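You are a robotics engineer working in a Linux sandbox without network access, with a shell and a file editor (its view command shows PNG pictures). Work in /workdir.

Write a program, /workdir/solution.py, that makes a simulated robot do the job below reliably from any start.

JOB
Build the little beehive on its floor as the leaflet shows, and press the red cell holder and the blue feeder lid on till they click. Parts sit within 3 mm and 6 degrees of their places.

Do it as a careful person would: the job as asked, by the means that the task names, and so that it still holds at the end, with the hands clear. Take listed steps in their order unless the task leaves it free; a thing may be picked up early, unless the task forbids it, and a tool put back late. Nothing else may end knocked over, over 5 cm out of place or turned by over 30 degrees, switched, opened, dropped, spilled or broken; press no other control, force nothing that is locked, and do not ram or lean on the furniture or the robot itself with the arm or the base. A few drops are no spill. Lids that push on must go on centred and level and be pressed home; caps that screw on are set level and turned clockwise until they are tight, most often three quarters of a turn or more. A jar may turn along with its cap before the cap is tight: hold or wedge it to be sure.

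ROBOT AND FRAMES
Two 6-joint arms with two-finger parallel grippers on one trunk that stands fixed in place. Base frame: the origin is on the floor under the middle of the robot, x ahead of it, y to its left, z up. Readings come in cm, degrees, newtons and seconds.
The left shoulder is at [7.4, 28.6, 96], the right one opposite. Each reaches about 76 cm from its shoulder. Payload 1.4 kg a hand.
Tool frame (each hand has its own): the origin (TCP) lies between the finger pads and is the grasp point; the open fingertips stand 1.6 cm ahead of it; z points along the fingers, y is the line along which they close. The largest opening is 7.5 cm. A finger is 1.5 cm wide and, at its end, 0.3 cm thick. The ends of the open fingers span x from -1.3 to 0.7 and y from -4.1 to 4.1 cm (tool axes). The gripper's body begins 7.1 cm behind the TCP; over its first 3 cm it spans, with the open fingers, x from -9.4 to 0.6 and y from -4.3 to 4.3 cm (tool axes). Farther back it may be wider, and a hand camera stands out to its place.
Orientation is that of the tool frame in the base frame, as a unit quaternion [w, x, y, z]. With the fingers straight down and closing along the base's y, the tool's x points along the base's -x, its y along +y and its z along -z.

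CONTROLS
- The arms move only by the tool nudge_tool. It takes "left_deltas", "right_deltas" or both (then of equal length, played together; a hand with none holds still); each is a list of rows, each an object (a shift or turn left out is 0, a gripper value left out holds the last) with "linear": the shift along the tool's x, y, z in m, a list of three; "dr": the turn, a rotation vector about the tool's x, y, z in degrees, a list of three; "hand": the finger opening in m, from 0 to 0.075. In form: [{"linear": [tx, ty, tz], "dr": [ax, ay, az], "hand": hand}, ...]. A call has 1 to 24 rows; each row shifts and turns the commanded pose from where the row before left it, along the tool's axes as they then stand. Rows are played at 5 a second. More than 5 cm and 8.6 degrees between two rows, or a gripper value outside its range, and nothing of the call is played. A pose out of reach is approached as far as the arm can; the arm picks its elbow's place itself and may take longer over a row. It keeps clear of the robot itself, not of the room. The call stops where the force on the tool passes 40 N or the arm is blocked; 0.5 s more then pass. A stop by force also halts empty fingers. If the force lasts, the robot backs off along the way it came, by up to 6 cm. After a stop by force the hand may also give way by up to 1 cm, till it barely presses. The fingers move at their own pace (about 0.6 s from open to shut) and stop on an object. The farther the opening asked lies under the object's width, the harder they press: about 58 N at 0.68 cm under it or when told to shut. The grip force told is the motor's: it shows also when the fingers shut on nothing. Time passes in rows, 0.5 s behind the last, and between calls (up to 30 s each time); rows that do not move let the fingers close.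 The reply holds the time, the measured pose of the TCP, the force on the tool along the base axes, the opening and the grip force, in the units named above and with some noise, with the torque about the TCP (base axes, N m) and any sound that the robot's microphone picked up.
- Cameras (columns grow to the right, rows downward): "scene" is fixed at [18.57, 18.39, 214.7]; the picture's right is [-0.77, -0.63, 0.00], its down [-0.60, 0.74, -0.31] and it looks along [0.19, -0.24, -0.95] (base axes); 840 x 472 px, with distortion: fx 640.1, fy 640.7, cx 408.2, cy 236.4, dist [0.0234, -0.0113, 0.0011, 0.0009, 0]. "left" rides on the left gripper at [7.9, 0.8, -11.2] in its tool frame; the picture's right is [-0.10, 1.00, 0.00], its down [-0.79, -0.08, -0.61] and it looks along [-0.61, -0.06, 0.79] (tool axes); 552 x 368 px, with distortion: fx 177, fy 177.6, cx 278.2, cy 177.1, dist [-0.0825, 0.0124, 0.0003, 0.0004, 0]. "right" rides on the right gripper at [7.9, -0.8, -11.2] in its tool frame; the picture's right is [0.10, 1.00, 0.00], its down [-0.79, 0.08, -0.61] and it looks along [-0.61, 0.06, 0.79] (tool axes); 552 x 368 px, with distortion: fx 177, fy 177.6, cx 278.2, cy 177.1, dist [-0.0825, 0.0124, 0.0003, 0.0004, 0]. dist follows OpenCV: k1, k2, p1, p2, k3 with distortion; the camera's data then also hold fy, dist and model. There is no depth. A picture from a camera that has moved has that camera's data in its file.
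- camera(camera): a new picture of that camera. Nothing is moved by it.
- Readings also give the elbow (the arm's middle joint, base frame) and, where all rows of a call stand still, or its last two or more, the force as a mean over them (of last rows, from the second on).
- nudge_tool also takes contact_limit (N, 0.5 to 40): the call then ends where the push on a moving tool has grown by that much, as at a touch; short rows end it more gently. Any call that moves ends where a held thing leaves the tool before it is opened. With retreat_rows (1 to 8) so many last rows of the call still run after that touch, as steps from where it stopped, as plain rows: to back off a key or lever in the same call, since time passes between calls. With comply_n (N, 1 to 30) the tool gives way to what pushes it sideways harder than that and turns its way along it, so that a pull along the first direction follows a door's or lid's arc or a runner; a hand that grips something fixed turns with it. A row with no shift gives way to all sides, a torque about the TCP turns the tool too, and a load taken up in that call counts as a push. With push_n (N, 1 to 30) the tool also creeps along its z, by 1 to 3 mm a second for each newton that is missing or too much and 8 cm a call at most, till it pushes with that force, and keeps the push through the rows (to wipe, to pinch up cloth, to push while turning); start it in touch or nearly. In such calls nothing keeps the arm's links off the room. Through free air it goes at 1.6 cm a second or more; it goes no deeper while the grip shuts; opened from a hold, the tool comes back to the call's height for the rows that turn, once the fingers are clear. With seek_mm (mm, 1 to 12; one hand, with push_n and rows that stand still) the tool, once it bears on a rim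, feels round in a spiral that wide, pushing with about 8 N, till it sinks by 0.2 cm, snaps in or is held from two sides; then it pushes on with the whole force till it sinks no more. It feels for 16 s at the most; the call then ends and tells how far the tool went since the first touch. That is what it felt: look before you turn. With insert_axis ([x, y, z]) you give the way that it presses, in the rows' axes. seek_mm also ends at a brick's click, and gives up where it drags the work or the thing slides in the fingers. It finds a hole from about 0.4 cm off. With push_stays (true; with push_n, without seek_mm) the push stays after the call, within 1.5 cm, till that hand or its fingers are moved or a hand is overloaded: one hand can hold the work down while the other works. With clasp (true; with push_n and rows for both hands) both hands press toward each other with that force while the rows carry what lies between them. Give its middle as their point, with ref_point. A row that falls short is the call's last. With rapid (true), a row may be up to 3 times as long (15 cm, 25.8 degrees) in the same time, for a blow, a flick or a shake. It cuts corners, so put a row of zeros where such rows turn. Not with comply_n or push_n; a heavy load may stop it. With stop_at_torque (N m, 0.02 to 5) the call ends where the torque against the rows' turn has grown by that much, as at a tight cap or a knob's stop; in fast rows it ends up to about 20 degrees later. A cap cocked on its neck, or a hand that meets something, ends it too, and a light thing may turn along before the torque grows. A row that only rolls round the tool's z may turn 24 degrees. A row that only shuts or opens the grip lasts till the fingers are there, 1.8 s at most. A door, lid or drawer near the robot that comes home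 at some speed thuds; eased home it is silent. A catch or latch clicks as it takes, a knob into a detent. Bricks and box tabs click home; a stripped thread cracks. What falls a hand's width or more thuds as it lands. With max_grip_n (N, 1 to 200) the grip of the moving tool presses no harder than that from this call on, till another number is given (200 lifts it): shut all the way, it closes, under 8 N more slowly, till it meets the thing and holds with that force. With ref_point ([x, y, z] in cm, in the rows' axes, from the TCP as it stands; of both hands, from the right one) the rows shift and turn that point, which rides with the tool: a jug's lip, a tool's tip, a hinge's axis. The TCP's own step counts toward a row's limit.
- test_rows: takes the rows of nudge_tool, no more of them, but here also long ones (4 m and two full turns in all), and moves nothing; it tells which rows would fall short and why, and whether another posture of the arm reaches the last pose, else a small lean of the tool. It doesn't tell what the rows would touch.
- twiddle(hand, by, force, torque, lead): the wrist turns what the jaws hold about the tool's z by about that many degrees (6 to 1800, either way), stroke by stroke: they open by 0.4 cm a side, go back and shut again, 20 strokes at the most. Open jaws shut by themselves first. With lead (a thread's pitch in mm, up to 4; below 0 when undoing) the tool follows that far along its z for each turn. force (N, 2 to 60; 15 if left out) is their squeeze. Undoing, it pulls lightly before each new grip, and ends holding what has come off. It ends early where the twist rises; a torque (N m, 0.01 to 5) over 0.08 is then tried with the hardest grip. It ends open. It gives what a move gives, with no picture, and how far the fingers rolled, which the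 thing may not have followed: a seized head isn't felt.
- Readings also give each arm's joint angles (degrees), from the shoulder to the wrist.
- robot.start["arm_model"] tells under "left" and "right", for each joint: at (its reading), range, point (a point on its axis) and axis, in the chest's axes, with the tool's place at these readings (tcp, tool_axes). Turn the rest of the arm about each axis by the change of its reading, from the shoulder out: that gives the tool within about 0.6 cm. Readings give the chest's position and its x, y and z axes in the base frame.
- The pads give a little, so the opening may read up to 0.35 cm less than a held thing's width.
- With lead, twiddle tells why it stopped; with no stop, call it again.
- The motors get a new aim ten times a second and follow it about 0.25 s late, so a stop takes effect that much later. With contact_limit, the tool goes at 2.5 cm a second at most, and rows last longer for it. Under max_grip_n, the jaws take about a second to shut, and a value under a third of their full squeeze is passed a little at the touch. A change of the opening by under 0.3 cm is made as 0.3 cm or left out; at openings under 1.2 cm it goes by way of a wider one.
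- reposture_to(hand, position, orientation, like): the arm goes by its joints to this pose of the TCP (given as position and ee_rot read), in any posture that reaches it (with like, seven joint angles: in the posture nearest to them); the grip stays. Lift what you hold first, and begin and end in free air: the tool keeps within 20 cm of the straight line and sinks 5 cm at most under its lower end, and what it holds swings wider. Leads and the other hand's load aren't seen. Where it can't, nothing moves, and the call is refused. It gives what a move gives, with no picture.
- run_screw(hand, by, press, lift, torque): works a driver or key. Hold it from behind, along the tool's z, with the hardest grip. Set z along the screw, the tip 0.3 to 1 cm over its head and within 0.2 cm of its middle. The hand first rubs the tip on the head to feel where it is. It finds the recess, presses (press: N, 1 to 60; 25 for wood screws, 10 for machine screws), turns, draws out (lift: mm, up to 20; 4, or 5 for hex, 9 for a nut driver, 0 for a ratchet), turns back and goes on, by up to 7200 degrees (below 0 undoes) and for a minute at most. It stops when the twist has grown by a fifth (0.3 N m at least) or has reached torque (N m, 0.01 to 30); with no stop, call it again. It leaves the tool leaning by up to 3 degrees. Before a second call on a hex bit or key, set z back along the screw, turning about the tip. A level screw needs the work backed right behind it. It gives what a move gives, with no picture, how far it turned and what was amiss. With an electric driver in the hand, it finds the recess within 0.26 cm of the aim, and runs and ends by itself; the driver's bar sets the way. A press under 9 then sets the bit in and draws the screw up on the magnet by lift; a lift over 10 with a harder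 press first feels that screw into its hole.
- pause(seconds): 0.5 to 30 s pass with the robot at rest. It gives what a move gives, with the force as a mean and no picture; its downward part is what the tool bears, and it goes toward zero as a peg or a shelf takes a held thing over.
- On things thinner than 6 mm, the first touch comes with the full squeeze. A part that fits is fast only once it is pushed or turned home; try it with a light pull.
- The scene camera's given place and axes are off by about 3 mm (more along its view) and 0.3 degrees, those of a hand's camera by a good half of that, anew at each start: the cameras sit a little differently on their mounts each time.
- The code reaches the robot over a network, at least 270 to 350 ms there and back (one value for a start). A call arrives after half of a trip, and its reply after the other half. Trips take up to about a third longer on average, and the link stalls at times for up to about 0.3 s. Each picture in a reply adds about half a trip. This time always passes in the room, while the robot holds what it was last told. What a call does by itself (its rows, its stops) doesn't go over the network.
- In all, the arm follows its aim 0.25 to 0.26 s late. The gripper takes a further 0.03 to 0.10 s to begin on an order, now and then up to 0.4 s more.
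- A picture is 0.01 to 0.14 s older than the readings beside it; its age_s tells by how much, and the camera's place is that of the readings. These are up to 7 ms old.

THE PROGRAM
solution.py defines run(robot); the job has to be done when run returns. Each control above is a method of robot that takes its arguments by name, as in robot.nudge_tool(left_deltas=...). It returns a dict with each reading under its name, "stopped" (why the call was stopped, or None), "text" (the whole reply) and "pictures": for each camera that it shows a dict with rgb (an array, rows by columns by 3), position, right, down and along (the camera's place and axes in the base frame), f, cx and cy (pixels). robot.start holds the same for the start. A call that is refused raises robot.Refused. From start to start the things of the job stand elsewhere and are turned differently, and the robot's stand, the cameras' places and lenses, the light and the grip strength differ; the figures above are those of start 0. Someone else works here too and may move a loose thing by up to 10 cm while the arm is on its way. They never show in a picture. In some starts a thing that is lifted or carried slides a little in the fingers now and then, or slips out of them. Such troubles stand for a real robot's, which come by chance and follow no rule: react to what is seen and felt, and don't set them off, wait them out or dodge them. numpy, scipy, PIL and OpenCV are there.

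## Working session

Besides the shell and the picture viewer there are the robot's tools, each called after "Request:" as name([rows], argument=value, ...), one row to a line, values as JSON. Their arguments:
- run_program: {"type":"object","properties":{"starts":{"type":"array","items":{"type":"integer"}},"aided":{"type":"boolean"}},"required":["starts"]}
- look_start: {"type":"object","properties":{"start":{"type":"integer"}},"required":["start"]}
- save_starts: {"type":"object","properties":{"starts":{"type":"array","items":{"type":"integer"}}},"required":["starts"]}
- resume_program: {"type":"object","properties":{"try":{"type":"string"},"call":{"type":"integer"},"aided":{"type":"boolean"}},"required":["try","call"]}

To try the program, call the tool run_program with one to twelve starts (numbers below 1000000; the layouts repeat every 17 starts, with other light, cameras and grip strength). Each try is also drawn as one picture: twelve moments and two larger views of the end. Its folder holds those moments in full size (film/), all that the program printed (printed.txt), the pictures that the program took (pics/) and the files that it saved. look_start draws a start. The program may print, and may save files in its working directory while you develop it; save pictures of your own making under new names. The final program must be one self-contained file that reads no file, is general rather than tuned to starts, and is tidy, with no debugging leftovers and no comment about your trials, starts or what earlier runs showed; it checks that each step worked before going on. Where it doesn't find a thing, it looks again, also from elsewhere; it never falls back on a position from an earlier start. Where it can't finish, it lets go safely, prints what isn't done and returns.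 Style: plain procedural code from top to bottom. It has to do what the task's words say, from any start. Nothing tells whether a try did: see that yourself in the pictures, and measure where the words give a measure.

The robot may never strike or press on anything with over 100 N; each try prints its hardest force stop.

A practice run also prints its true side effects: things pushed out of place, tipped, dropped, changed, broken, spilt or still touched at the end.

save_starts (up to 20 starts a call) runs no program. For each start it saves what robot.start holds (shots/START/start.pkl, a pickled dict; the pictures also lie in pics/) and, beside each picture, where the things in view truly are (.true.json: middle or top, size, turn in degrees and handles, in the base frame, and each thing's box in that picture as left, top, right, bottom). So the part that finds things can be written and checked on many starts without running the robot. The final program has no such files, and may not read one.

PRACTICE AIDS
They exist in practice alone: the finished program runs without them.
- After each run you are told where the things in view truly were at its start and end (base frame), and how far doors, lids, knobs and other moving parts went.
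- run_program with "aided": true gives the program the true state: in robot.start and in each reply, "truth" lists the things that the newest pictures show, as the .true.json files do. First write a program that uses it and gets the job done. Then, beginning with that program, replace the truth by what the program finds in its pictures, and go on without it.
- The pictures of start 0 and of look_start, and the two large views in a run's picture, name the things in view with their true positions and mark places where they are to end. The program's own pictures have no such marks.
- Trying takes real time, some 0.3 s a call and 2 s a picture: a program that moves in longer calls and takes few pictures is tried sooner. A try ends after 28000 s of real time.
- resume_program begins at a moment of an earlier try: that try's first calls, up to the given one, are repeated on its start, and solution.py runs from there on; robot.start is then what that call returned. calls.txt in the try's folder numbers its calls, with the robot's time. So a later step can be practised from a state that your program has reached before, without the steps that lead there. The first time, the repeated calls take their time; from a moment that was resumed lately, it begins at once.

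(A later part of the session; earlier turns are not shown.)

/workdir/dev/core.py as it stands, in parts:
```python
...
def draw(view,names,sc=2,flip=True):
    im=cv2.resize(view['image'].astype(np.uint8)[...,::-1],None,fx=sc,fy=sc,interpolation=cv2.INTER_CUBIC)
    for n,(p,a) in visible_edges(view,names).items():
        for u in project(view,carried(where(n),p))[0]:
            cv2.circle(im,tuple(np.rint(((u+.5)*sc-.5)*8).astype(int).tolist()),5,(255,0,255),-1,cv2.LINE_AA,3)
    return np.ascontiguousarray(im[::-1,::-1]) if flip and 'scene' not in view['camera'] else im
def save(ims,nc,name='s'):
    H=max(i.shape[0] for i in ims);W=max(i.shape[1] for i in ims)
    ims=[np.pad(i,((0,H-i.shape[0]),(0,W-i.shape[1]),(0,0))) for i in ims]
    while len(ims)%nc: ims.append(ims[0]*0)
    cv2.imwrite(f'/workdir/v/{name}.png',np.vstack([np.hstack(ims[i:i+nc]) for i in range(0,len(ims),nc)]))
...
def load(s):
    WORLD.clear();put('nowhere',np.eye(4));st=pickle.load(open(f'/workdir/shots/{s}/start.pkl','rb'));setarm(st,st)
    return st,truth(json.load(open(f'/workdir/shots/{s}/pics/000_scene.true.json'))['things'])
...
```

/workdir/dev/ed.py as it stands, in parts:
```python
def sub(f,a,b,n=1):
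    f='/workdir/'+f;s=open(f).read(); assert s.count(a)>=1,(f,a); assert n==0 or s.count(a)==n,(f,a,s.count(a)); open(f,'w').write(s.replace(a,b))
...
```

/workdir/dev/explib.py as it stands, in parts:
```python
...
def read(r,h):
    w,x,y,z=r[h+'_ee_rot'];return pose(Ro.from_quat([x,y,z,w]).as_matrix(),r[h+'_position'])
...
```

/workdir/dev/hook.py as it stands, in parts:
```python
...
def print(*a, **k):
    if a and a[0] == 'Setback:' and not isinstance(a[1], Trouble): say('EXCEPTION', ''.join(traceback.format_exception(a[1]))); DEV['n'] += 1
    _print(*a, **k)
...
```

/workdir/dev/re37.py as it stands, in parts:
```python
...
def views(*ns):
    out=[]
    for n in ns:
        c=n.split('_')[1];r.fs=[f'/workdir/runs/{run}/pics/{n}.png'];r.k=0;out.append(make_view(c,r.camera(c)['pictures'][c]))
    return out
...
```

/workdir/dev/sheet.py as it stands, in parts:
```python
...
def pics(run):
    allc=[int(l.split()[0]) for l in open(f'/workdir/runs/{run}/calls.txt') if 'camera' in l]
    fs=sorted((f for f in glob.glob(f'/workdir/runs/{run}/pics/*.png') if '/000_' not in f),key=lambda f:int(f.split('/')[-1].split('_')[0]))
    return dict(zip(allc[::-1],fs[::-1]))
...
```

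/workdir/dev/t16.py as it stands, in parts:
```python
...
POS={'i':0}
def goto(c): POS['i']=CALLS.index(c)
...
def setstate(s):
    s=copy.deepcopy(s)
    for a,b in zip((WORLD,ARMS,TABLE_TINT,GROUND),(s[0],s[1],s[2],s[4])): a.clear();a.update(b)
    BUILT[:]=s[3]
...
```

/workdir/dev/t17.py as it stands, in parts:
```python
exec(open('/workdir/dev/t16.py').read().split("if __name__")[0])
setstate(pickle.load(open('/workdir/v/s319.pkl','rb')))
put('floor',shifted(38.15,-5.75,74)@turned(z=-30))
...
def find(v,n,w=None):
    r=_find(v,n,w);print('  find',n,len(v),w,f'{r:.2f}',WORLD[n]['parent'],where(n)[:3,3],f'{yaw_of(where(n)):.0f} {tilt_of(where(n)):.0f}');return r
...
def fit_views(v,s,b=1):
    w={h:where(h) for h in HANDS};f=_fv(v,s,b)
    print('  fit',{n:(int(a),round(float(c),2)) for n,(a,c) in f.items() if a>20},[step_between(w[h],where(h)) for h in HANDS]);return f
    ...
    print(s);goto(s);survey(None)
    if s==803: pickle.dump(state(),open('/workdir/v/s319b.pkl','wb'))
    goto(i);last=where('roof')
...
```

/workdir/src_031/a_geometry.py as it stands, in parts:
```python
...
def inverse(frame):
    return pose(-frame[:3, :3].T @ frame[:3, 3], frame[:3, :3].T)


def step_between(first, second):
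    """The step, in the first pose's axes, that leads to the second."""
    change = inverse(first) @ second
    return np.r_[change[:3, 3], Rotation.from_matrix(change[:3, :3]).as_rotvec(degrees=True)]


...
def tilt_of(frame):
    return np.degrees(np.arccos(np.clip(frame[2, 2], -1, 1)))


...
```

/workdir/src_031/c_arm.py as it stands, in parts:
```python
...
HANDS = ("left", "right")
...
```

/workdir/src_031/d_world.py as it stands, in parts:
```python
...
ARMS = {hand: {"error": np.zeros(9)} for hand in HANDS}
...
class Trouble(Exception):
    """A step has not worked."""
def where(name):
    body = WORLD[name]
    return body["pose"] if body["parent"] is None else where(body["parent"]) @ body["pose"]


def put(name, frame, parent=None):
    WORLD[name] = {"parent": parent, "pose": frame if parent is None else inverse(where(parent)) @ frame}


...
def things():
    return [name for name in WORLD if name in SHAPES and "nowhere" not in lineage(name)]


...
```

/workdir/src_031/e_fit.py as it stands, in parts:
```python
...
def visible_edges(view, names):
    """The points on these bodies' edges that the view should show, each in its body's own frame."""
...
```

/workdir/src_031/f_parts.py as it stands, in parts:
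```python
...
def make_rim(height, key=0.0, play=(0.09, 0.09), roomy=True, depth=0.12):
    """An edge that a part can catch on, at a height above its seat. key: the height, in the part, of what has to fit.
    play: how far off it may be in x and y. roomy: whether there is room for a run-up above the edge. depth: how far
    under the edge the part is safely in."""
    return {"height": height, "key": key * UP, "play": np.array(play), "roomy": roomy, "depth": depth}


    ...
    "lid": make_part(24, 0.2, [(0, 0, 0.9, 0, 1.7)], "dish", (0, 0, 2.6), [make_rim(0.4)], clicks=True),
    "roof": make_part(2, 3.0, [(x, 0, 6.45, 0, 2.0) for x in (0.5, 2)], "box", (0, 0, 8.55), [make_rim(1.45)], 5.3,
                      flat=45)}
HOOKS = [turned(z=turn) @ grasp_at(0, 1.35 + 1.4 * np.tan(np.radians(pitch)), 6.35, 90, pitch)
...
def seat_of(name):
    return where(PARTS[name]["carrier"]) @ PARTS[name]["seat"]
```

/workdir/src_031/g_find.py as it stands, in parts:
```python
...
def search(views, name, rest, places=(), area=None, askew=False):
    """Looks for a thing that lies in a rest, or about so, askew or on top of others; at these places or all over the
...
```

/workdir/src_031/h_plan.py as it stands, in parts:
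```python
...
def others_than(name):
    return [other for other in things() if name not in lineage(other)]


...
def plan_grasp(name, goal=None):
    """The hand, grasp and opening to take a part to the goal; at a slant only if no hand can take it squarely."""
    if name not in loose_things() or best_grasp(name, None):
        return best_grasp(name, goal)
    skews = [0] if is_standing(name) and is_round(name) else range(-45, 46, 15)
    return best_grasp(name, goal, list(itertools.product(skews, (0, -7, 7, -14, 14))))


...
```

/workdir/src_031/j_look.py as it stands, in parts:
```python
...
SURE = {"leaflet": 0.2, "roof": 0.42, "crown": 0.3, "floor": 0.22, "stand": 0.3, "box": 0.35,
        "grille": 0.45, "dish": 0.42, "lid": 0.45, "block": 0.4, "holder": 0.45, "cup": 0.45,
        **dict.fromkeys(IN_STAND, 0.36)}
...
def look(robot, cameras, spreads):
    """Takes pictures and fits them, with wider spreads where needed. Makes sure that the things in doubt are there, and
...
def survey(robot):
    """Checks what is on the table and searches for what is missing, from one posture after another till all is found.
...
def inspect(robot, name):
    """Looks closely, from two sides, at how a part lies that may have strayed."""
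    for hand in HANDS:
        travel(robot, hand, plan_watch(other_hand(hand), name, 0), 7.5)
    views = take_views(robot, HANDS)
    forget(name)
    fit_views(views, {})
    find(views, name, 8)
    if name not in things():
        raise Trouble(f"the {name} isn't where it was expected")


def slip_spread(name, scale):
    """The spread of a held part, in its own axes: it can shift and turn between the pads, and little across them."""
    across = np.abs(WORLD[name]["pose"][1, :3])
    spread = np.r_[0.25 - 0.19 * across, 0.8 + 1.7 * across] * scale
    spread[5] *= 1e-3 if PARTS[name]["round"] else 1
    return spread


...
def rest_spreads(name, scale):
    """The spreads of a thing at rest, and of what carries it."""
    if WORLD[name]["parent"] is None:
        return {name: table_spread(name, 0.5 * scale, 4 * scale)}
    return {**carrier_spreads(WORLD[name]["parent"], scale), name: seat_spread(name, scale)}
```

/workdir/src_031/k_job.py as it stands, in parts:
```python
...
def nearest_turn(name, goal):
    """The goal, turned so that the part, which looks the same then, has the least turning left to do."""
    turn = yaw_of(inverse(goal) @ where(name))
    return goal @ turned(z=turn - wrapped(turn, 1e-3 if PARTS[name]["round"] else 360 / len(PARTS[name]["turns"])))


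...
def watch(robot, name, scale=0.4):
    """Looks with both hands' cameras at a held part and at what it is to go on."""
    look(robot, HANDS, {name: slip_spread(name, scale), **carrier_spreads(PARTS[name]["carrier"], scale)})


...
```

View /workdir/v/s.png

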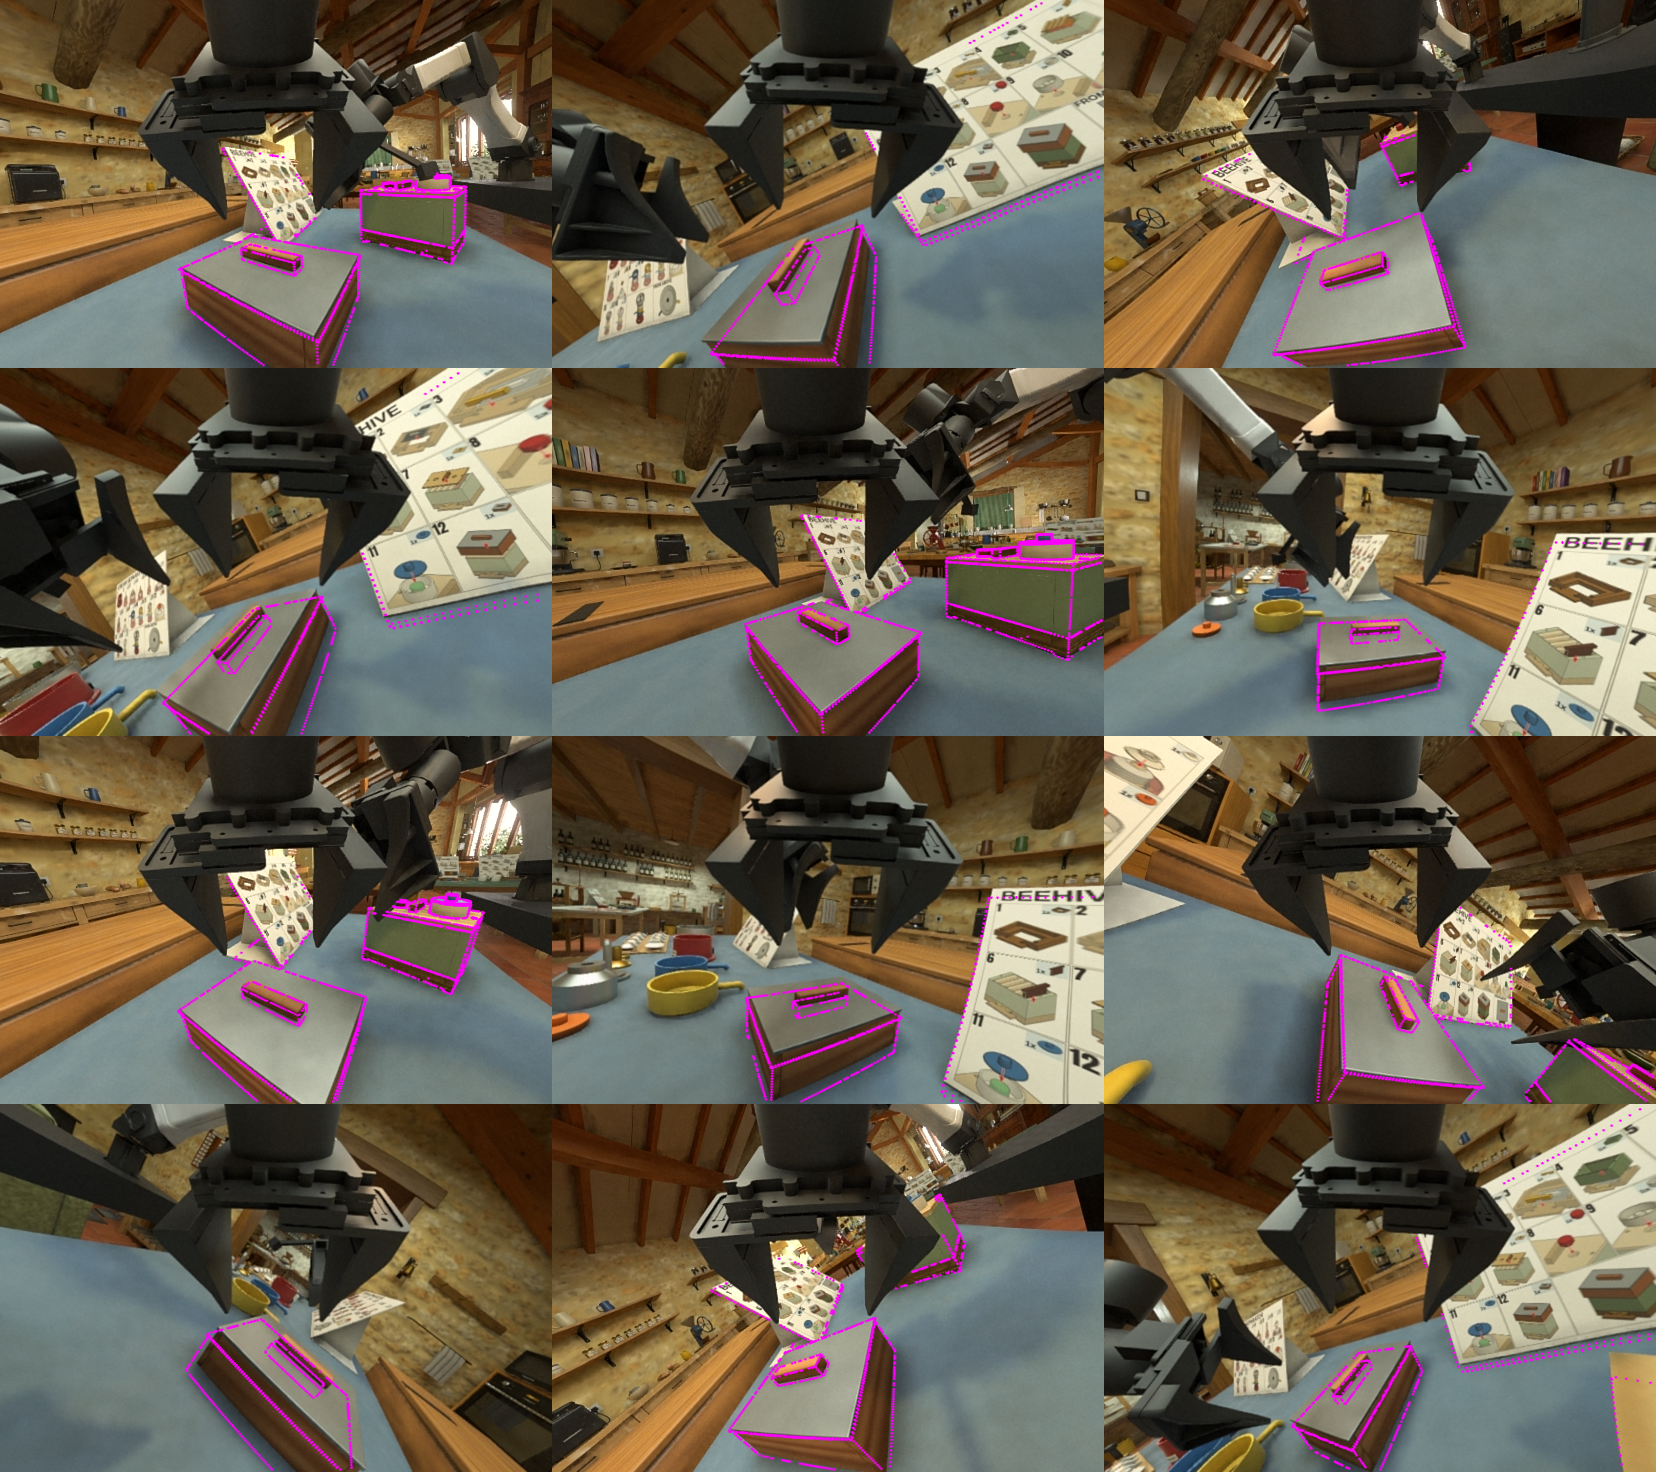

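```bash
cd /workdir && export OMP_NUM_THREADS=1 OPENBLAS_NUM_THREADS=1 && cat > dev/t18.py <<'E'
exec(open('/workdir/dev/t17.py').read().split("\nif __name__")[0])
setstate(pickle.load(open('/workdir/v/s319b.pkl','rb')))
RANDOM=np.random.default_rng(int(sys.argv[1]))
print([(c,P[c].split('_')[-1][:-4]) for c in CALLS if c>940])
if len(sys.argv)>2:
    goto(935);survey(None);goto(943);inspect(None,'roof')
plan=plan_grasp('roof',seat_of('roof'));print(plan['hand'],plan['cost'],180-tilt_of(plan['grasp']))
goto(950);ARMS['left']['opening']=plan['opening']
print(look(None,['left'],rest_spreads('roof',1)));print(look(None,['left'],rest_spreads('roof',.3)));print(where('roof')[:3,3],ARMS['left']['error'])
put('roof',where('left')@inverse(plan['square']),'left');ARMS['left'].update(opening=1.8,width=1.8);ARMS['right']['opening']=7.5
print(look(None,['left'],{'roof':slip_spread('roof',1)}))
ims=[]
for k in range(7):
    try: r=watch(None,'roof',1 if k==0 else .4)
    except Trouble as e: print(e)
    print(CALLS[POS['i']-2],'MISS',step_between(nearest_turn('roof',seat_of('roof')),where('roof')),'err',ARMS['left']['error'],'floor',where('floor')[:3,3])
    if k in (0,1,3): ims+=[draw(v,things(),2)[:,:] for v in POS['V']]
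save(ims,2)
E
time python dev/t18.py 0 x
```

```text
[(943, 'left'), (944, 'right'), (950, 'left'), (953, 'left'), (957, 'left'), (963, 'left'), (964, 'right'), (966, 'left'), (967, 'right'), (969, 'left'), (970, 'right'), (974, 'left'), (975, 'right'), (978, 'left'), (979, 'right'), (981, 'left'), (982, 'right'), (984, 'left'), (985, 'right'), (993, 'left'), (994, 'right')]
  fit {'roof': (687, 0.95), 'crown': (722, 0.91), 'floor': (555, 0.72), 'stand': (870, 0.92), 'box': (506, 0.89), 'dish': (287, 0.9), 'lid': (380, 0.87), 'block': (69, 0.74), 'holder': (165, 0.97)} [array([-0.  , -0.01,  0.03, -0.01,  0.02, -0.01]), array([-0.  ,  0.06, -0.04,  0.06, -0.  , -0.02])]
  fit {'crown': (286, 0.94), 'floor': (220, 0.85), 'box': (222, 0.96), 'dish': (83, 0.86), 'lid': (24, 0.88), 'holder': (58, 0.91)} [array([ 0.16,  0.51,  0.14, -0.6 ,  0.31, -0.21]), array([-0.37,  0.78,  0.94, -0.41,  0.3 ,  0.22])]
  find roof 2 8 0.69 None [60.27 23.17 74.  ] -10 0
left 2.0635651231882495 30.0
  fit {'roof': (224, 0.96)} [array([-0.21, -0.05, -0.07,  0.65,  0.17,  0.28]), array([0., 0., 0., 0., 0., 0.])]
0.9453781512605042
  fit {'roof': (206, 0.9)} [array([ 0.03, -0.05,  0.04, -0.16,  0.07,  0.14]), array([0., 0., 0., 0., 0., 0.])]
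0.8863636363636364
[60.28 23.18 74.  ] [-0.06  0.62 -0.46  1.73  0.8   3.7   0.48  0.22  0.28]
  fit {'roof': (273, 0.46)} [array([0., 0., 0., 0., 0., 0.]), array([0., 0., 0., 0., 0., 0.])]
  fit {'roof': (180, 0.92)} [array([0., 0., 0., 0., 0., 0.]), array([0., 0., 0., 0., 0., 0.])]
0.9072164948453608
  fit {'roof': (416, 0.93), 'crown': (197, 0.84), 'floor': (131, 0.84), 'stand': (168, 0.76), 'box': (108, 0.98), 'dish': (122, 0.88), 'lid': (128, 0.64), 'block': (47, 0.81), 'holder': (63, 0.94)} [array([ 0.66,  0.07,  0.36, -0.27,  0.16,  0.07]), array([ 0.02,  0.15, -0.11, -0.08, -1.16, -1.07])]
963 MISS [-0.38 -0.37  6.73 -0.17  0.03 -1.74] err [-0.15  0.78  0.08  1.28  0.53  3.65  0.26  0.44 -0.03] floor [38.07 -5.85 74.  ]
  fit {'roof': (589, 0.91), 'crown': (157, 0.87), 'floor': (133, 0.86), 'stand': (219, 0.76), 'box': (108, 0.94), 'dish': (65, 0.91), 'block': (47, 0.85), 'holder': (47, 0.55)} [array([-0.07,  0.11,  0.04, -0.06,  0.01, -0.13]), array([ 0.02,  0.03, -0.  ,  0.04,  0.04,  0.02])]
966 MISS [ 0.09  0.03  4.77  0.02 -0.36 -1.  ] err [-0.05  0.81  0.05  1.29  0.53  3.6   0.31  0.45 -0.01] floor [38.03 -5.85 74.  ]
  fit {'roof': (461, 0.89), 'crown': (93, 0.92), 'floor': (134, 0.84), 'stand': (273, 0.84), 'box': (108, 0.96), 'block': (45, 0.82)} [array([-0.04,  0.01,  0.01, -0.41,  0.13,  0.35]), array([-0.  , -0.01,  0.07,  0.11,  0.03,  0.19])]
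969 MISS [ 0.07  0.04  2.06  0.59 -0.52 -0.49] err [-0.12  0.89 -0.05  1.58  0.14  3.84  0.35  0.34  0.04] floor [38.05 -5.87 74.  ]
  fit {'roof': (471, 0.89), 'crown': (90, 0.96), 'floor': (136, 0.81), 'stand': (277, 0.87), 'box': (109, 0.98), 'block': (45, 0.82)} [array([-0.02,  0.12, -0.  ,  0.01, -0.02, -0.07]), array([ 0.  ,  0.02, -0.04, -0.  ,  0.12,  0.02])]
974 MISS [ 0.1   0.13  1.72  0.82 -0.27 -0.36] err [-0.02  0.85 -0.04  1.55  0.2   3.86  0.37  0.39  0.04] floor [38.01 -5.89 74.  ]
  fit {'roof': (476, 0.9), 'crown': (91, 0.97), 'floor': (130, 0.8), 'stand': (273, 0.88), 'box': (109, 0.93), 'block': (45, 0.87)} [array([-0.02,  0.01, -0.02, -0.02,  0.15, -0.04]), array([ 0.  ,  0.04, -0.01,  0.04,  0.04,  0.13])]
978 MISS [ 0.12 -0.08  1.97  0.38 -0.34 -0.62] err [-0.    0.87 -0.1   1.75  0.23  3.8   0.41  0.35  0.08] floor [38.   -5.87 74.  ]
  fit {'roof': (469, 0.91), 'crown': (34, 1.0), 'floor': (133, 0.76), 'stand': (286, 0.84), 'box': (134, 0.85), 'block': (46, 0.74)} [array([ 0.04, -0.08,  0.01,  0.11, -0.06,  0.05]), array([-0.03, -0.05,  0.05,  0.01, -0.01, -0.  ])]
981 MISS [-0.03 -0.07  1.09  0.9   0.35 -0.17] err [-0.06  0.87 -0.05  1.62  0.3   3.83  0.37  0.36  0.05] floor [38.06 -5.89 74.  ]
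  fit {'roof': (483, 0.91), 'crown': (31, 0.97), 'floor': (136, 0.69), 'stand': (282, 0.87), 'box': (133, 0.89), 'block': (47, 0.83)} [array([ 0.  , -0.  ,  0.  ,  0.01, -0.08,  0.01]), array([ 0.  , -0.  ,  0.02,  0.03, -0.01, -0.02])]
984 MISS [ 0.03 -0.05  1.07  0.95  0.23 -0.18] err [-0.06  0.86 -0.03  1.54  0.28  3.84  0.36  0.38  0.04] floor [38.05 -5.91 74.  ]
real	0m15.641s
user	0m15.396s
sys	0m0.194s
```

```bash
cd /workdir && export OMP_NUM_THREADS=1 OPENBLAS_NUM_THREADS=1 && cat >> dev/t18.py <<'E'
ims=[draw(v,things(),1.5) for v in POS['V']]
print(where('roof')[:3,3],where('left')[:3,3])
put('roof',where('roof'),'box');ARMS['left']['opening']=4.0
try: print(look(None,HANDS,rest_spreads('roof',1)))
except Trouble as e: print(e)
print('MISS',step_between(nearest_turn('roof',seat_of('roof')),where('roof')),where('roof')[:3,3],where('box')[:3,3],where('left')[:3,3])
ims+=[draw(v,things(),1.5) for v in POS['V']]
save(ims,2)
E
python dev/t18.py 1 x | tail -12
```

```text
  fit {'roof': (470, 0.89), 'crown': (90, 0.97), 'floor': (131, 0.81), 'stand': (283, 0.88), 'box': (109, 0.98), 'block': (45, 0.78)} [array([-0.01,  0.13,  0.  ,  0.02, -0.04, -0.08]), array([ 0.  ,  0.03, -0.02,  0.04,  0.14,  0.01])]
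974 MISS [-0.1  -0.12  1.73 -0.85  0.26 -0.31] err [-0.02  0.87 -0.02  1.55  0.18  3.85  0.38  0.36  0.07] floor [38.01 -5.89 74.  ]
  fit {'roof': (463, 0.89), 'crown': (91, 0.97), 'floor': (130, 0.82), 'stand': (274, 0.87), 'box': (109, 0.92), 'block': (45, 0.84)} [array([-0.02,  0.01, -0.01, -0.01,  0.15, -0.06]), array([-0.  ,  0.04, -0.01,  0.08,  0.03,  0.13])]
978 MISS [-0.11  0.08  1.97 -0.38  0.33 -0.56] err [ 0.    0.89 -0.08  1.73  0.22  3.78  0.41  0.32  0.11] floor [38.   -5.88 74.  ]
  fit {'roof': (471, 0.91), 'crown': (36, 1.0), 'floor': (136, 0.74), 'stand': (294, 0.84), 'box': (134, 0.84), 'block': (46, 0.76)} [array([ 0.05, -0.07,  0.01,  0.13, -0.03,  0.03]), array([-0.02, -0.05,  0.05,  0.01, -0.01, -0.01])]
981 MISS [ 0.03  0.07  1.09 -0.9  -0.36 -0.12] err [-0.04  0.9  -0.04  1.63  0.31  3.79  0.38  0.34  0.08] floor [38.05 -5.91 74.  ]
  fit {'roof': (470, 0.92), 'crown': (31, 0.97), 'floor': (136, 0.65), 'stand': (282, 0.85), 'box': (133, 0.89), 'block': (47, 0.81)} [array([ 0.01,  0.  ,  0.01,  0.03, -0.08,  0.  ]), array([-0.  , -0.01,  0.02,  0.03, -0.03, -0.02])]
984 MISS [-0.03  0.04  1.06 -0.92 -0.24 -0.19] err [-0.04  0.88 -0.01  1.52  0.32  3.81  0.37  0.36  0.06] floor [38.04 -5.93 74.  ]
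[38.15 -5.79 86.62] [38.88 -6.36 94.62]
  fit {'roof': (576, 0.74), 'floor': (132, 0.67), 'stand': (370, 0.84), 'box': (60, 0.97), 'block': (47, 0.91)} [array([-0.2 ,  0.08,  0.06,  0.07,  0.11,  0.12]), array([ 0.  ,  0.05,  0.03,  0.14,  0.06, -0.07])]
0.735593220338983
MISS [-0.3   0.24  1.06 -5.94 -3.84 -2.14] [38.19 -6.1  86.62] [38.01 -5.77 77.01] [39.73 -7.07 99.39]
```

View /workdir/v/s.png

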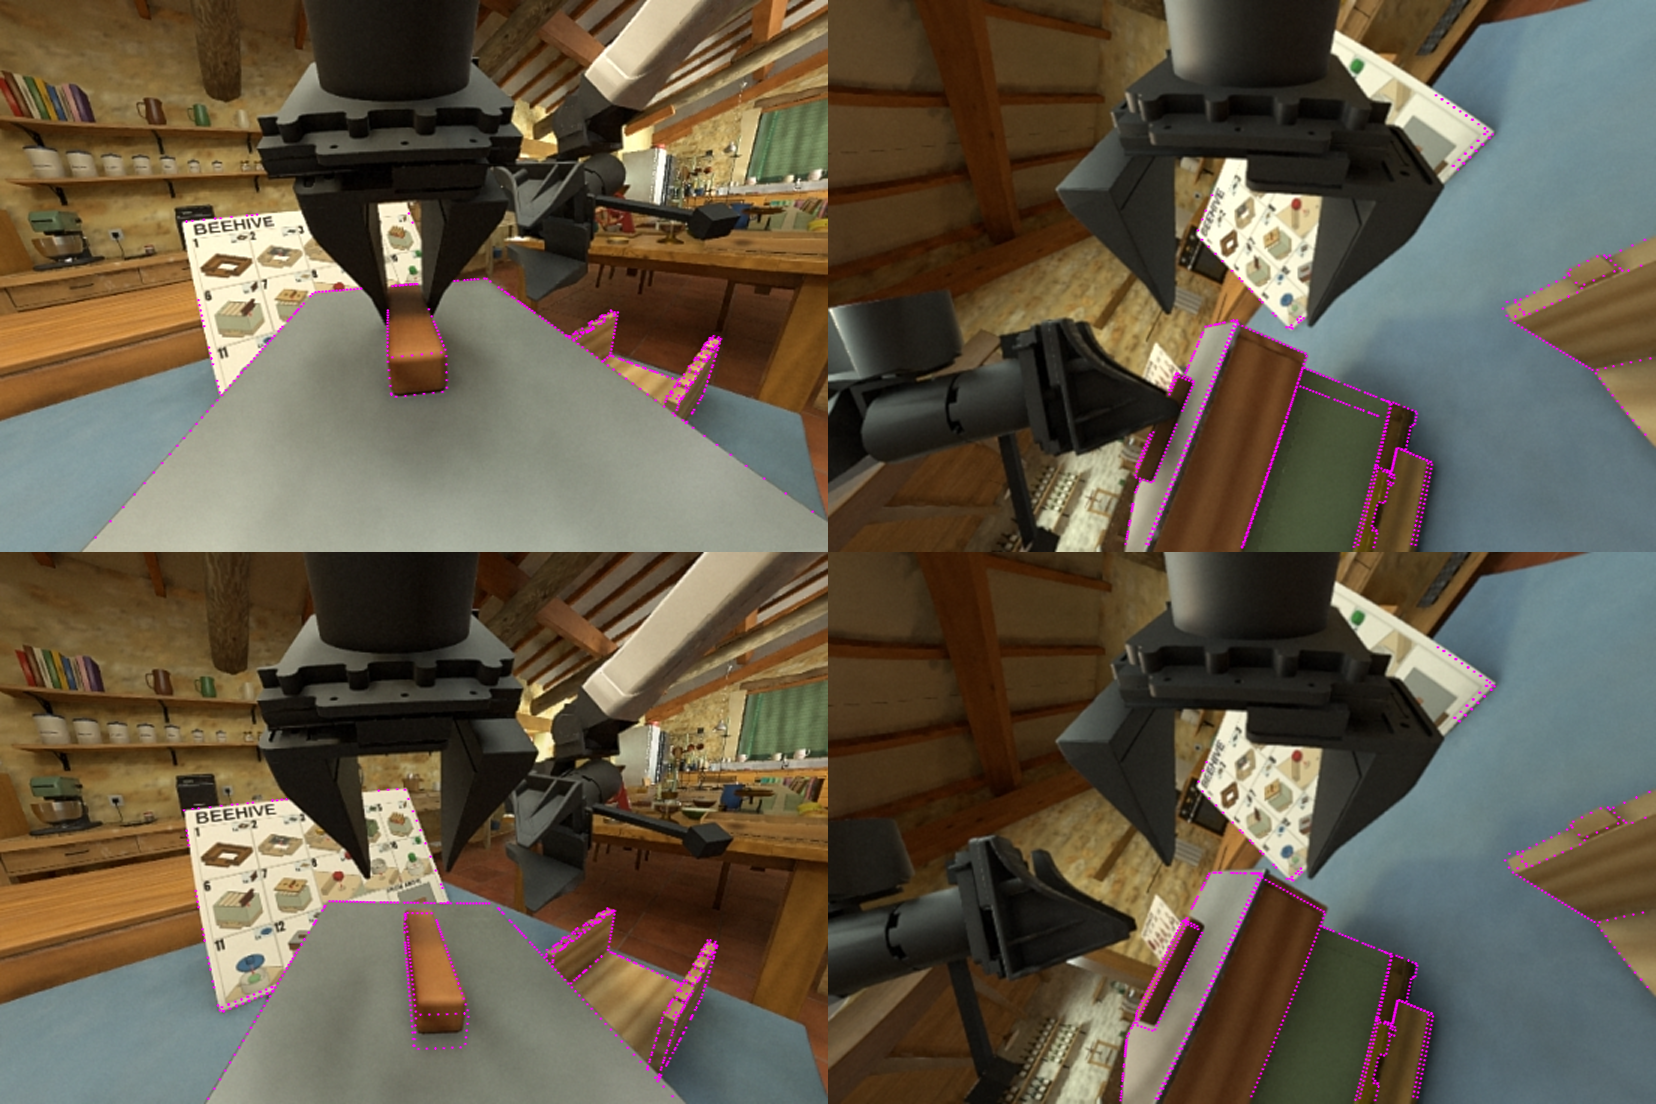

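```bash
cd /workdir && export OMP_NUM_THREADS=1 OPENBLAS_NUM_THREADS=1 && sed -n 1,45p src/f_parts.py; python - <<'E'
import sys,json;sys.path.insert(0,'dev');import sheet
P=sheet.pics('031_start314');T={int(l.split()[0]):l.split()[1:] for l in open('runs/031_start314/calls.txt') if l.split()[0].isdigit()}
for c in sorted(T):
    if 1270<float(T[c][0])<1365: print(c,T[c][0],T[c][2],*( (P[c].split('_')[-1],json.load(open(P[c][:-3]+'json'))['position']) if c in P else ()))
E
```

```text
# -------------------------------------------------------------------------------------------------------------- parts
# The hive's x runs along its long side, and its entrance faces -y.

TABLE = 74.0
FRAMES = ["frame 1", "frame 2", "frame 3", "frame 4"]
SMALL = ["grille", "block", "holder", "dish", "cup", "lid"]
ORDER = ["grille", "block", "box", *FRAMES, "dummy", "crown", "holder", "dish", "cup", "lid", "roof"]

SHAPES = {
    "floor": make_shape(
        mirrored((7.7, 8.9, 5.3, 6.5, 0, 0.4), "xy") + mirrored((4.2, 8.9, -6.5, 6.5, 0.4, 0.8), "x")
        + mirrored((-4.2, 4.2, 2.7, 6.5, 0.4, 0.8), "y") + mirrored((4.95, 8.9, -6.5, 6.5, 0.8, 1.4), "x")
        + mirrored((-4.95, 4.95, 3.45, 6.5, 0.8, 1.4), "y") + mirrored((7.5, 8.9, -6.5, 6.5, 1.4, 3.0), "x")
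        + mirrored((3.55, 7.5, -6.5, -5.5, 1.4, 3.0), "x") + mirrored((6.75, 7.35, 4.75, 5.35, 1.4, 3.9), "xy")
        + mirrored((2.6, 3.4, -5.25, -5.0, 1.4, 1.7), "x") + mirrored((2.6, 3.4, -6.9, -6.65, 1.4, 1.7), "x")
        + [(-7.5, 7.5, 5.5, 6.5, 1.4, 3.0), (-5.5, 5.5, -9.5, -6.5, 1.0, 1.4)]),
    "grille": make_shape([(-4.8, 4.8, -3.3, 3.3, 0, 0.4), (-2, 2, -0.55, 0.55, 0.4, 1.6)]),
    "block": make_shape([(-3.4, 3.4, -0.6, 0.6, 0.7, 1.55)] + mirrored((1.07, 3.4, -0.6, 0.6, 0, 0.7), "x")),
    "box": make_shape(
        mirrored((7.5, 8.9, -6.5, 6.5, 0, 9), "x") + mirrored((-7.5, 7.5, 5.5, 6.5, 0, 8), "y")
        + mirrored((-7.5, 7.5, 6.1, 6.5, 8, 9), "y") + mirrored((0.9, 2.1, 5.5, 6.1, 8, 9), "xy")
        + mirrored((3.9, 5.1, 5.5, 6.1, 8, 9), "xy") + mirrored((6.9, 7.5, 5.5, 6.1, 8, 9), "xy"),
        [(x, 0, 0, 0.25, 9, 9.75) for x in (-8.2, 8.2)]),
    **dict.fromkeys(FRAMES, make_shape(
        [(-0.8, 0.8, -6, 6, 6.7, 7.6), (-0.6, 0.6, -4.4, 4.4, 0, 0.65), (-0.3, 0.3, -4.4, 4.4, 0.65, 6.7)]
        + mirrored((-0.6, 0.6, 4.4, 5, 0, 6.7), "y"))),
    "dummy": make_shape([(-0.8, 0.8, -6, 6, 6.7, 7.6), (-0.5, 0.5, -5, 5, 0, 6.7)]),
    "crown": make_shape([(-8.9, 8.9, -6.5, 6.5, 0, 0.8), (0.6, 1.9, -3.1, 3.1, 0.8, 2.4)],
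                        holes=[(-4.2, 0, 1.14, 0.8), (4.8, 0, 0.94, 0.8), (-8.2, 0, 0.35, 0.8), (8.2, 0, 0.35, 0.8)]),
    "holder": make_shape(tubes=[(0, 0, 0, 0.78, 0, 0.68), (0, 0, 0, 1.36, 0.68, 1.95)]),
    "dish": make_shape(tubes=[(0, 0, 0, 1.0, 0, 0.6), (0, 0, 0, 3.0, 0.6, 0.9), (0, 0, 2.67, 3.0, 0.9, 3.0),
                              (0, 0, 0, 0.65, 0.9, 2.3)]),
    "cup": make_shape(tubes=[(0, 0, 0, 1.22, 0, 1.87)]),
    "lid": make_shape(tubes=[(0, 0, 0, 2.6, 0, 0.4), (0, 0, 0, 2.97, 0.38, 0.67), (0, 0, 0, 0.85, 0.67, 1.8)]),
    "roof": make_shape([(-9.83, 9.83, -7.4, 7.4, 0.05, 6.0), (-10.02, 10.02, -7.58, 7.58, 6.0, 6.15),
                        (-4.38, 4.38, -0.99, 0.99, 6.15, 7.75)]),
    "stand": make_shape(
        [(-8.5, 8.5, -6.3, 6.3, 0, 0.6)] + mirrored((-8.5, 8.5, 5.4, 6.3, 0.6, 7.9), "y")
        + mirrored((1.1, 2.3, 5.4, 6.3, 7.9, 8.2), "xy") + mirrored((4.5, 5.7, 5.4, 6.3, 7.9, 8.2), "xy")
        + mirrored((7.9, 8.5, 5.4, 6.3, 7.9, 8.2), "xy")),
    "leaflet": make_shape([(-21, 21, 0, 14, 0, 0.1)], spacing=0.8),
    "sheet": make_shape([(-21, 21, 0, 29.7, 0, 0.2)], spacing=0.8)}
IN_STAND = {name: shifted(x, 0, 1.2) for name, x in zip(FRAMES + ["dummy"], (-6.8, -3.4, 3.4, 6.8, 0))}
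633 1272.5 nudge_tool
634 1274.5 nudge_tool
635 1275.4 test_rows
636 1279.9 nudge_tool
637 1280.2 camera left.png [37.96, 10.42, 100.11]
638 1280.7 camera right.png [31.88, -25.17, 99.18]
639 1285.4 nudge_tool
640 1285.7 camera left.png [37.35, 9.75, 96.62]
641 1286.2 camera right.png [31.87, -25.16, 99.17]
642 1290.1 nudge_tool
643 1290.5 camera left.png [37.5, 9.64, 96.3]
644 1291.0 camera right.png [31.87, -25.16, 99.16]
645 1294.3 nudge_tool
646 1294.6 camera left.png [37.53, 9.64, 95.63]
647 1295.1 camera right.png [31.86, -25.15, 99.16]
648 1298.5 nudge_tool
649 1300.1 nudge_tool
650 1302.2 nudge_tool
651 1305.3 nudge_tool
652 1305.6 camera left.png [37.65, 9.76, 99.32]
653 1306.1 camera right.png [31.85, -25.15, 99.14]
654 1308.9 test_rows
655 1313.7 nudge_tool
656 1314.1 camera right.png [43.33, -32.97, 87.9]
657 1317.0 nudge_tool
658 1317.3 camera right.png [43.51, -32.83, 85.73]
659 1320.1 nudge_tool
660 1321.8 nudge_tool
661 1324.7 nudge_tool
662 1325.0 camera right.png [43.43, -32.79, 86.67]
663 1326.7 test_rows
664 1331.8 nudge_tool
665 1332.5 test_rows
666 1335.1 nudge_tool
667 1336.2 reposture_to
668 1337.4 nudge_tool
669 1338.7 nudge_tool
670 1339.0 test_rows
671 1343.3 nudge_tool
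672 1343.6 camera scene.png [37.58, -70.62, 160.29]
673 1344.2 camera left.png [10.51, 31.97, 112.61]
674 1344.7 camera right.png [10.3, -32.03, 112.56]
675 1352.0 test_rows
676 1355.2 nudge_tool
677 1355.6 test_rows
678 1358.9 nudge_tool
679 1359.2 camera scene.png [37.58, -70.62, 160.29]
680 1359.7 camera left.png [18.59, 25.95, 115.32]
681 1360.2 camera right.png [18.38, -25.82, 115.13]
```

```bash
cd /workdir && export OMP_NUM_THREADS=1 OPENBLAS_NUM_THREADS=1 && python - <<'E'
import sys;sys.path.insert(0,'dev')
from ed import sub
sub('src/j_look.py','''    """Looks closely, from two sides, at how a part lies that may have strayed."""
''','''    """Looks closely, from two sides, at how a part lies that may have strayed. A view that shows little else is badly
    aimed, so where the two disagree, each is tried alone."""
''')
sub('src/j_look.py','''    fit_views(views, {})
    find(views, name, 8)
    if name not in things():
        raise Trouble(f"the {name} isn't where it was expected")
''','''    fit_views(views, {})
    views.sort(key=lambda view: -sum(len(points) for points, _ in visible_edges(view, others_than("leaflet")).values()))
    for chosen in (views, views[:1], views[1:]):
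        if find(chosen, name, 8) > SURE[name]:
            return
    raise Trouble(f"the {name} isn't where it was expected")
''')
sub('src/f_parts.py','''"box", (0, 0, 8.55), [make_rim(1.45)], 5.3,
                      flat=45)}''','''"box", (0, 0, 8.55),
                      [make_rim(1.45, depth=0.5)], 5.3, flat=45)}''')
E
python dev/t17.py | grep -v "fit\|err"; grep -h "=== pass_rim roof" -B3 runs/0{25,27,30}_start*/trace.txt | grep -o "roof n.*MISS.*" | sed 's/|.*//' | awk '{print $NF, $(NF-1), $(NF-2), $(NF-3), $(NF-4)}' | head -40
```

```text
803
  find roof 3 50 0.82 None [60.25 23.28 74.  ] -10 0
  find roof 2 8 0.30 nowhere [60.25 23.28 74.  ] -10 0
  find roof 1 8 0.74 None [60.52 23.06 74.  ] -10 0
820
  find roof 2 8 0.38 nowhere [60.37 23.08 74.  ] -10 0
  find roof 1 8 1.01 None [60.43 23.16 74.  ] 170 0
837
  find roof 2 8 0.27 nowhere [60.4  23.14 74.  ] 170 0
  find roof 1 8 0.78 None [60.65 23.08 74.  ] 170 0
854
  find roof 2 8 0.39 nowhere [60.52 23.07 74.  ] 170 0
  find roof 1 8 1.02 None [60.71 23.08 74.  ] 170 0
871
  find roof 2 8 0.34 nowhere [60.6  23.06 74.  ] 170 0
  find roof 1 8 0.82 None [60.64 23.3  74.  ] 170 0
888
  find roof 2 8 0.37 nowhere [60.6  23.16 74.  ] 170 0
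  find roof 1 8 0.76 None [60.86 22.92 74.  ] 170 0
903
  find roof 2 8 0.44 None [61.03 22.84 74.  ] 169 0
920
  find roof 2 8 0.29 nowhere [60.9  22.91 74.  ] 170 0
  find roof 1 8 0.96 None [61.03 22.94 74.  ] 170 0
935
  find roof 2 8 0.65 None [61.   22.99 74.  ] 170 0
0.56] -0.36 0.92 1.17 -0.12
0.66] -0.3 1.2 0.9 -0.05
-0.08] 1.15 0.02 1.82 0.04
-0.14] -0.24 -0.06 0.58 -0.11
-0.07] -1.4 -0.68 1.18 0.04
0.17] -1.51 -0.8 0.94 0.01
1.58] 1.01 0.27 1.12 -0.13
1.65] 1.1 0.25 1.05 -0.12
-0.44] 0.22 -1.73 1.12 -0.03
-0.61] -0.01 -2.16 0.78 -0.13
0.02] -0.71 -0.19 2.34 0.04
-0.17] 0.98 -0.24 1.09 0.05
-0.05] -0.08 0.88 2.05 0.28
-0.12] 0.98 -0.24 1.05 0.09
0.01] -0.68 -0.07 2.03 0.18
] -0.1 -1.62 -1.38 0.77
-0.11] -1.51 1.47 1.09 0.07
-0.35] -1.86 1.76 0.66 0.18
] -0.1 0.1 -0.09 1.91
-0.11] -1.07 -0.62 0.86 -0.06
-0.05] -0. -0.94 2. -0.05
0.05] -1.34 -0.39 0.73 -0.02
] 0. -1.41 0.59 1.16
-0.02] -1.66 1.01 0.78 0.12
0.18] 0.15 0.12 1.9 -0.07
-0.04] -0.45 1.1 0.98 0.06
0.12] -0.3 -0.3 1.95 -0.02
-0.24] 0.38 -1.41 1.08 -0.12
-0.21] 0.41 0.61 1.3 0.05
-0.19] 0.72 0.75 0.88 0.07
-0.01] -0.65 -0.3 1.55 -0.03
0.62] -0.42 0.24 1.04 -0.01
-0.41] -1.08 1.49 1.11 -0.06
-0.39] -1.26 1.78 0.74 -0.02
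0.22] 1.23 -2.41 0.94 -0.02
0.13] 1.57 -2.75 0.52 -0.03
0.15] 0.35 -0.05 1.27 0.11
0.13] 0.23 -0.06 1.12 0.11
-0.16] 0.56 0.64 2.1 0.07
0.34] -0.4 -0.22 0.89 -0.06
```

```bash
cd /workdir && export OMP_NUM_THREADS=1 OPENBLAS_NUM_THREADS=1 && python - <<'E'
import glob,re,numpy as np
for part in ('roof','box','crown'):
    rows=[]
    for r in sorted(glob.glob('runs/0[23][0357]_start*/trace.txt')):
        last=None
        for l in open(r):
            m=re.search(r'\| %s n\d+[^|]*?MISS \[([^\]]*)\]'%part,l)
            if m: last=[float(x) for x in m[1].split()]
            if '=== pass_rim '+part in l and last: rows.append(last+[last[2]+abs(last[3])*7/57+abs(last[4])*9.5/57])
    rows=np.array(rows);print(part,len(rows),'z',np.sort(rows[:,2]).round(2),'\n top',np.sort(rows[:,6]).round(2))
E
```

```text
roof 34 z [0.52 0.52 0.58 0.66 0.68 0.73 0.74 0.76 0.77 0.77 0.78 0.78 0.79 0.82
 0.83 0.86 0.88 0.89 0.89 0.9  0.9  0.91 0.91 0.92 0.94 0.98 1.02 1.04
 1.05 1.05 1.08 1.09 1.12 1.17] 
 top [0.63 0.98 0.98 1.   1.05 1.07 1.07 1.09 1.1  1.1  1.1  1.11 1.11 1.12
 1.14 1.14 1.14 1.15 1.17 1.17 1.17 1.18 1.19 1.19 1.2  1.21 1.24 1.25
 1.25 1.26 1.28 1.29 1.3  1.32]
box 37 z [0.2  0.23 0.3  0.3  0.34 0.36 0.39 0.39 0.4  0.4  0.4  0.41 0.41 0.42
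 0.42 0.43 0.43 0.44 0.46 0.47 0.48 0.49 0.53 0.55 0.55 0.55 0.55 0.56
 0.56 0.58 0.58 0.59 0.59 0.6  0.62 0.63 0.64] 
 top [0.42 0.48 0.52 0.53 0.53 0.55 0.57 0.57 0.58 0.58 0.59 0.6  0.6  0.62
 0.63 0.66 0.66 0.66 0.67 0.67 0.67 0.68 0.69 0.69 0.71 0.72 0.73 0.73
 0.73 0.74 0.76 0.77 0.78 0.78 0.79 0.79 0.79]
crown 34 z [0.08 0.1  0.12 0.12 0.13 0.18 0.19 0.2  0.21 0.21 0.21 0.21 0.22 0.23
 0.23 0.24 0.26 0.26 0.28 0.29 0.29 0.29 0.3  0.32 0.34 0.35 0.36 0.37
 0.39 0.39 0.4  0.44 0.48 0.51] 
 top [0.23 0.25 0.26 0.31 0.32 0.33 0.37 0.39 0.45 0.46 0.46 0.46 0.47 0.47
 0.49 0.49 0.5  0.5  0.52 0.52 0.52 0.54 0.55 0.55 0.55 0.57 0.59 0.59
 0.6  0.61 0.62 0.63 0.64 0.64]
```

```bash
cd /workdir && sed -i 's/make_rim(1.45, depth=0.5)/make_rim(1.45, depth=0.45)/' src/f_parts.py && ./mk.sh final && python dev/lint.py && rm -rf src_032 && cp -r src src_032 && diff -r src src_031
```

```text
2412 solution.py
unused top []
long []
diff -r src/f_parts.py src_031/f_parts.py
103,104c103,104
<     "roof": make_part(2, 3.0, [(x, 0, 6.45, 0, 2.0) for x in (0.5, 2)], "box", (0, 0, 8.55),
<                       [make_rim(1.45, depth=0.45)], 5.3, flat=45)}
---
>     "roof": make_part(2, 3.0, [(x, 0, 6.45, 0, 2.0) for x in (0.5, 2)], "box", (0, 0, 8.55), [make_rim(1.45)], 5.3,
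>                       flat=45)}
diff -r src/j_look.py src_031/j_look.py
266,267c266
<     """Looks closely, from two sides, at how a part lies that may have strayed. A view that shows little else is badly
<     aimed, so where the two disagree, each is tried alone."""
---
>     """Looks closely, from two sides, at how a part lies that may have strayed."""
273,277c272,274
<     views.sort(key=lambda view: -sum(len(points) for points, _ in visible_edges(view, others_than("leaflet")).values()))
<     for chosen in (views, views[:1], views[1:]):
<         if find(chosen, name, 8) > SURE[name]:
<             return
<     raise Trouble(f"the {name} isn't where it was expected")
---
>     find(views, name, 8)
>     if name not in things():
>         raise Trouble(f"the {name} isn't where it was expected")
```

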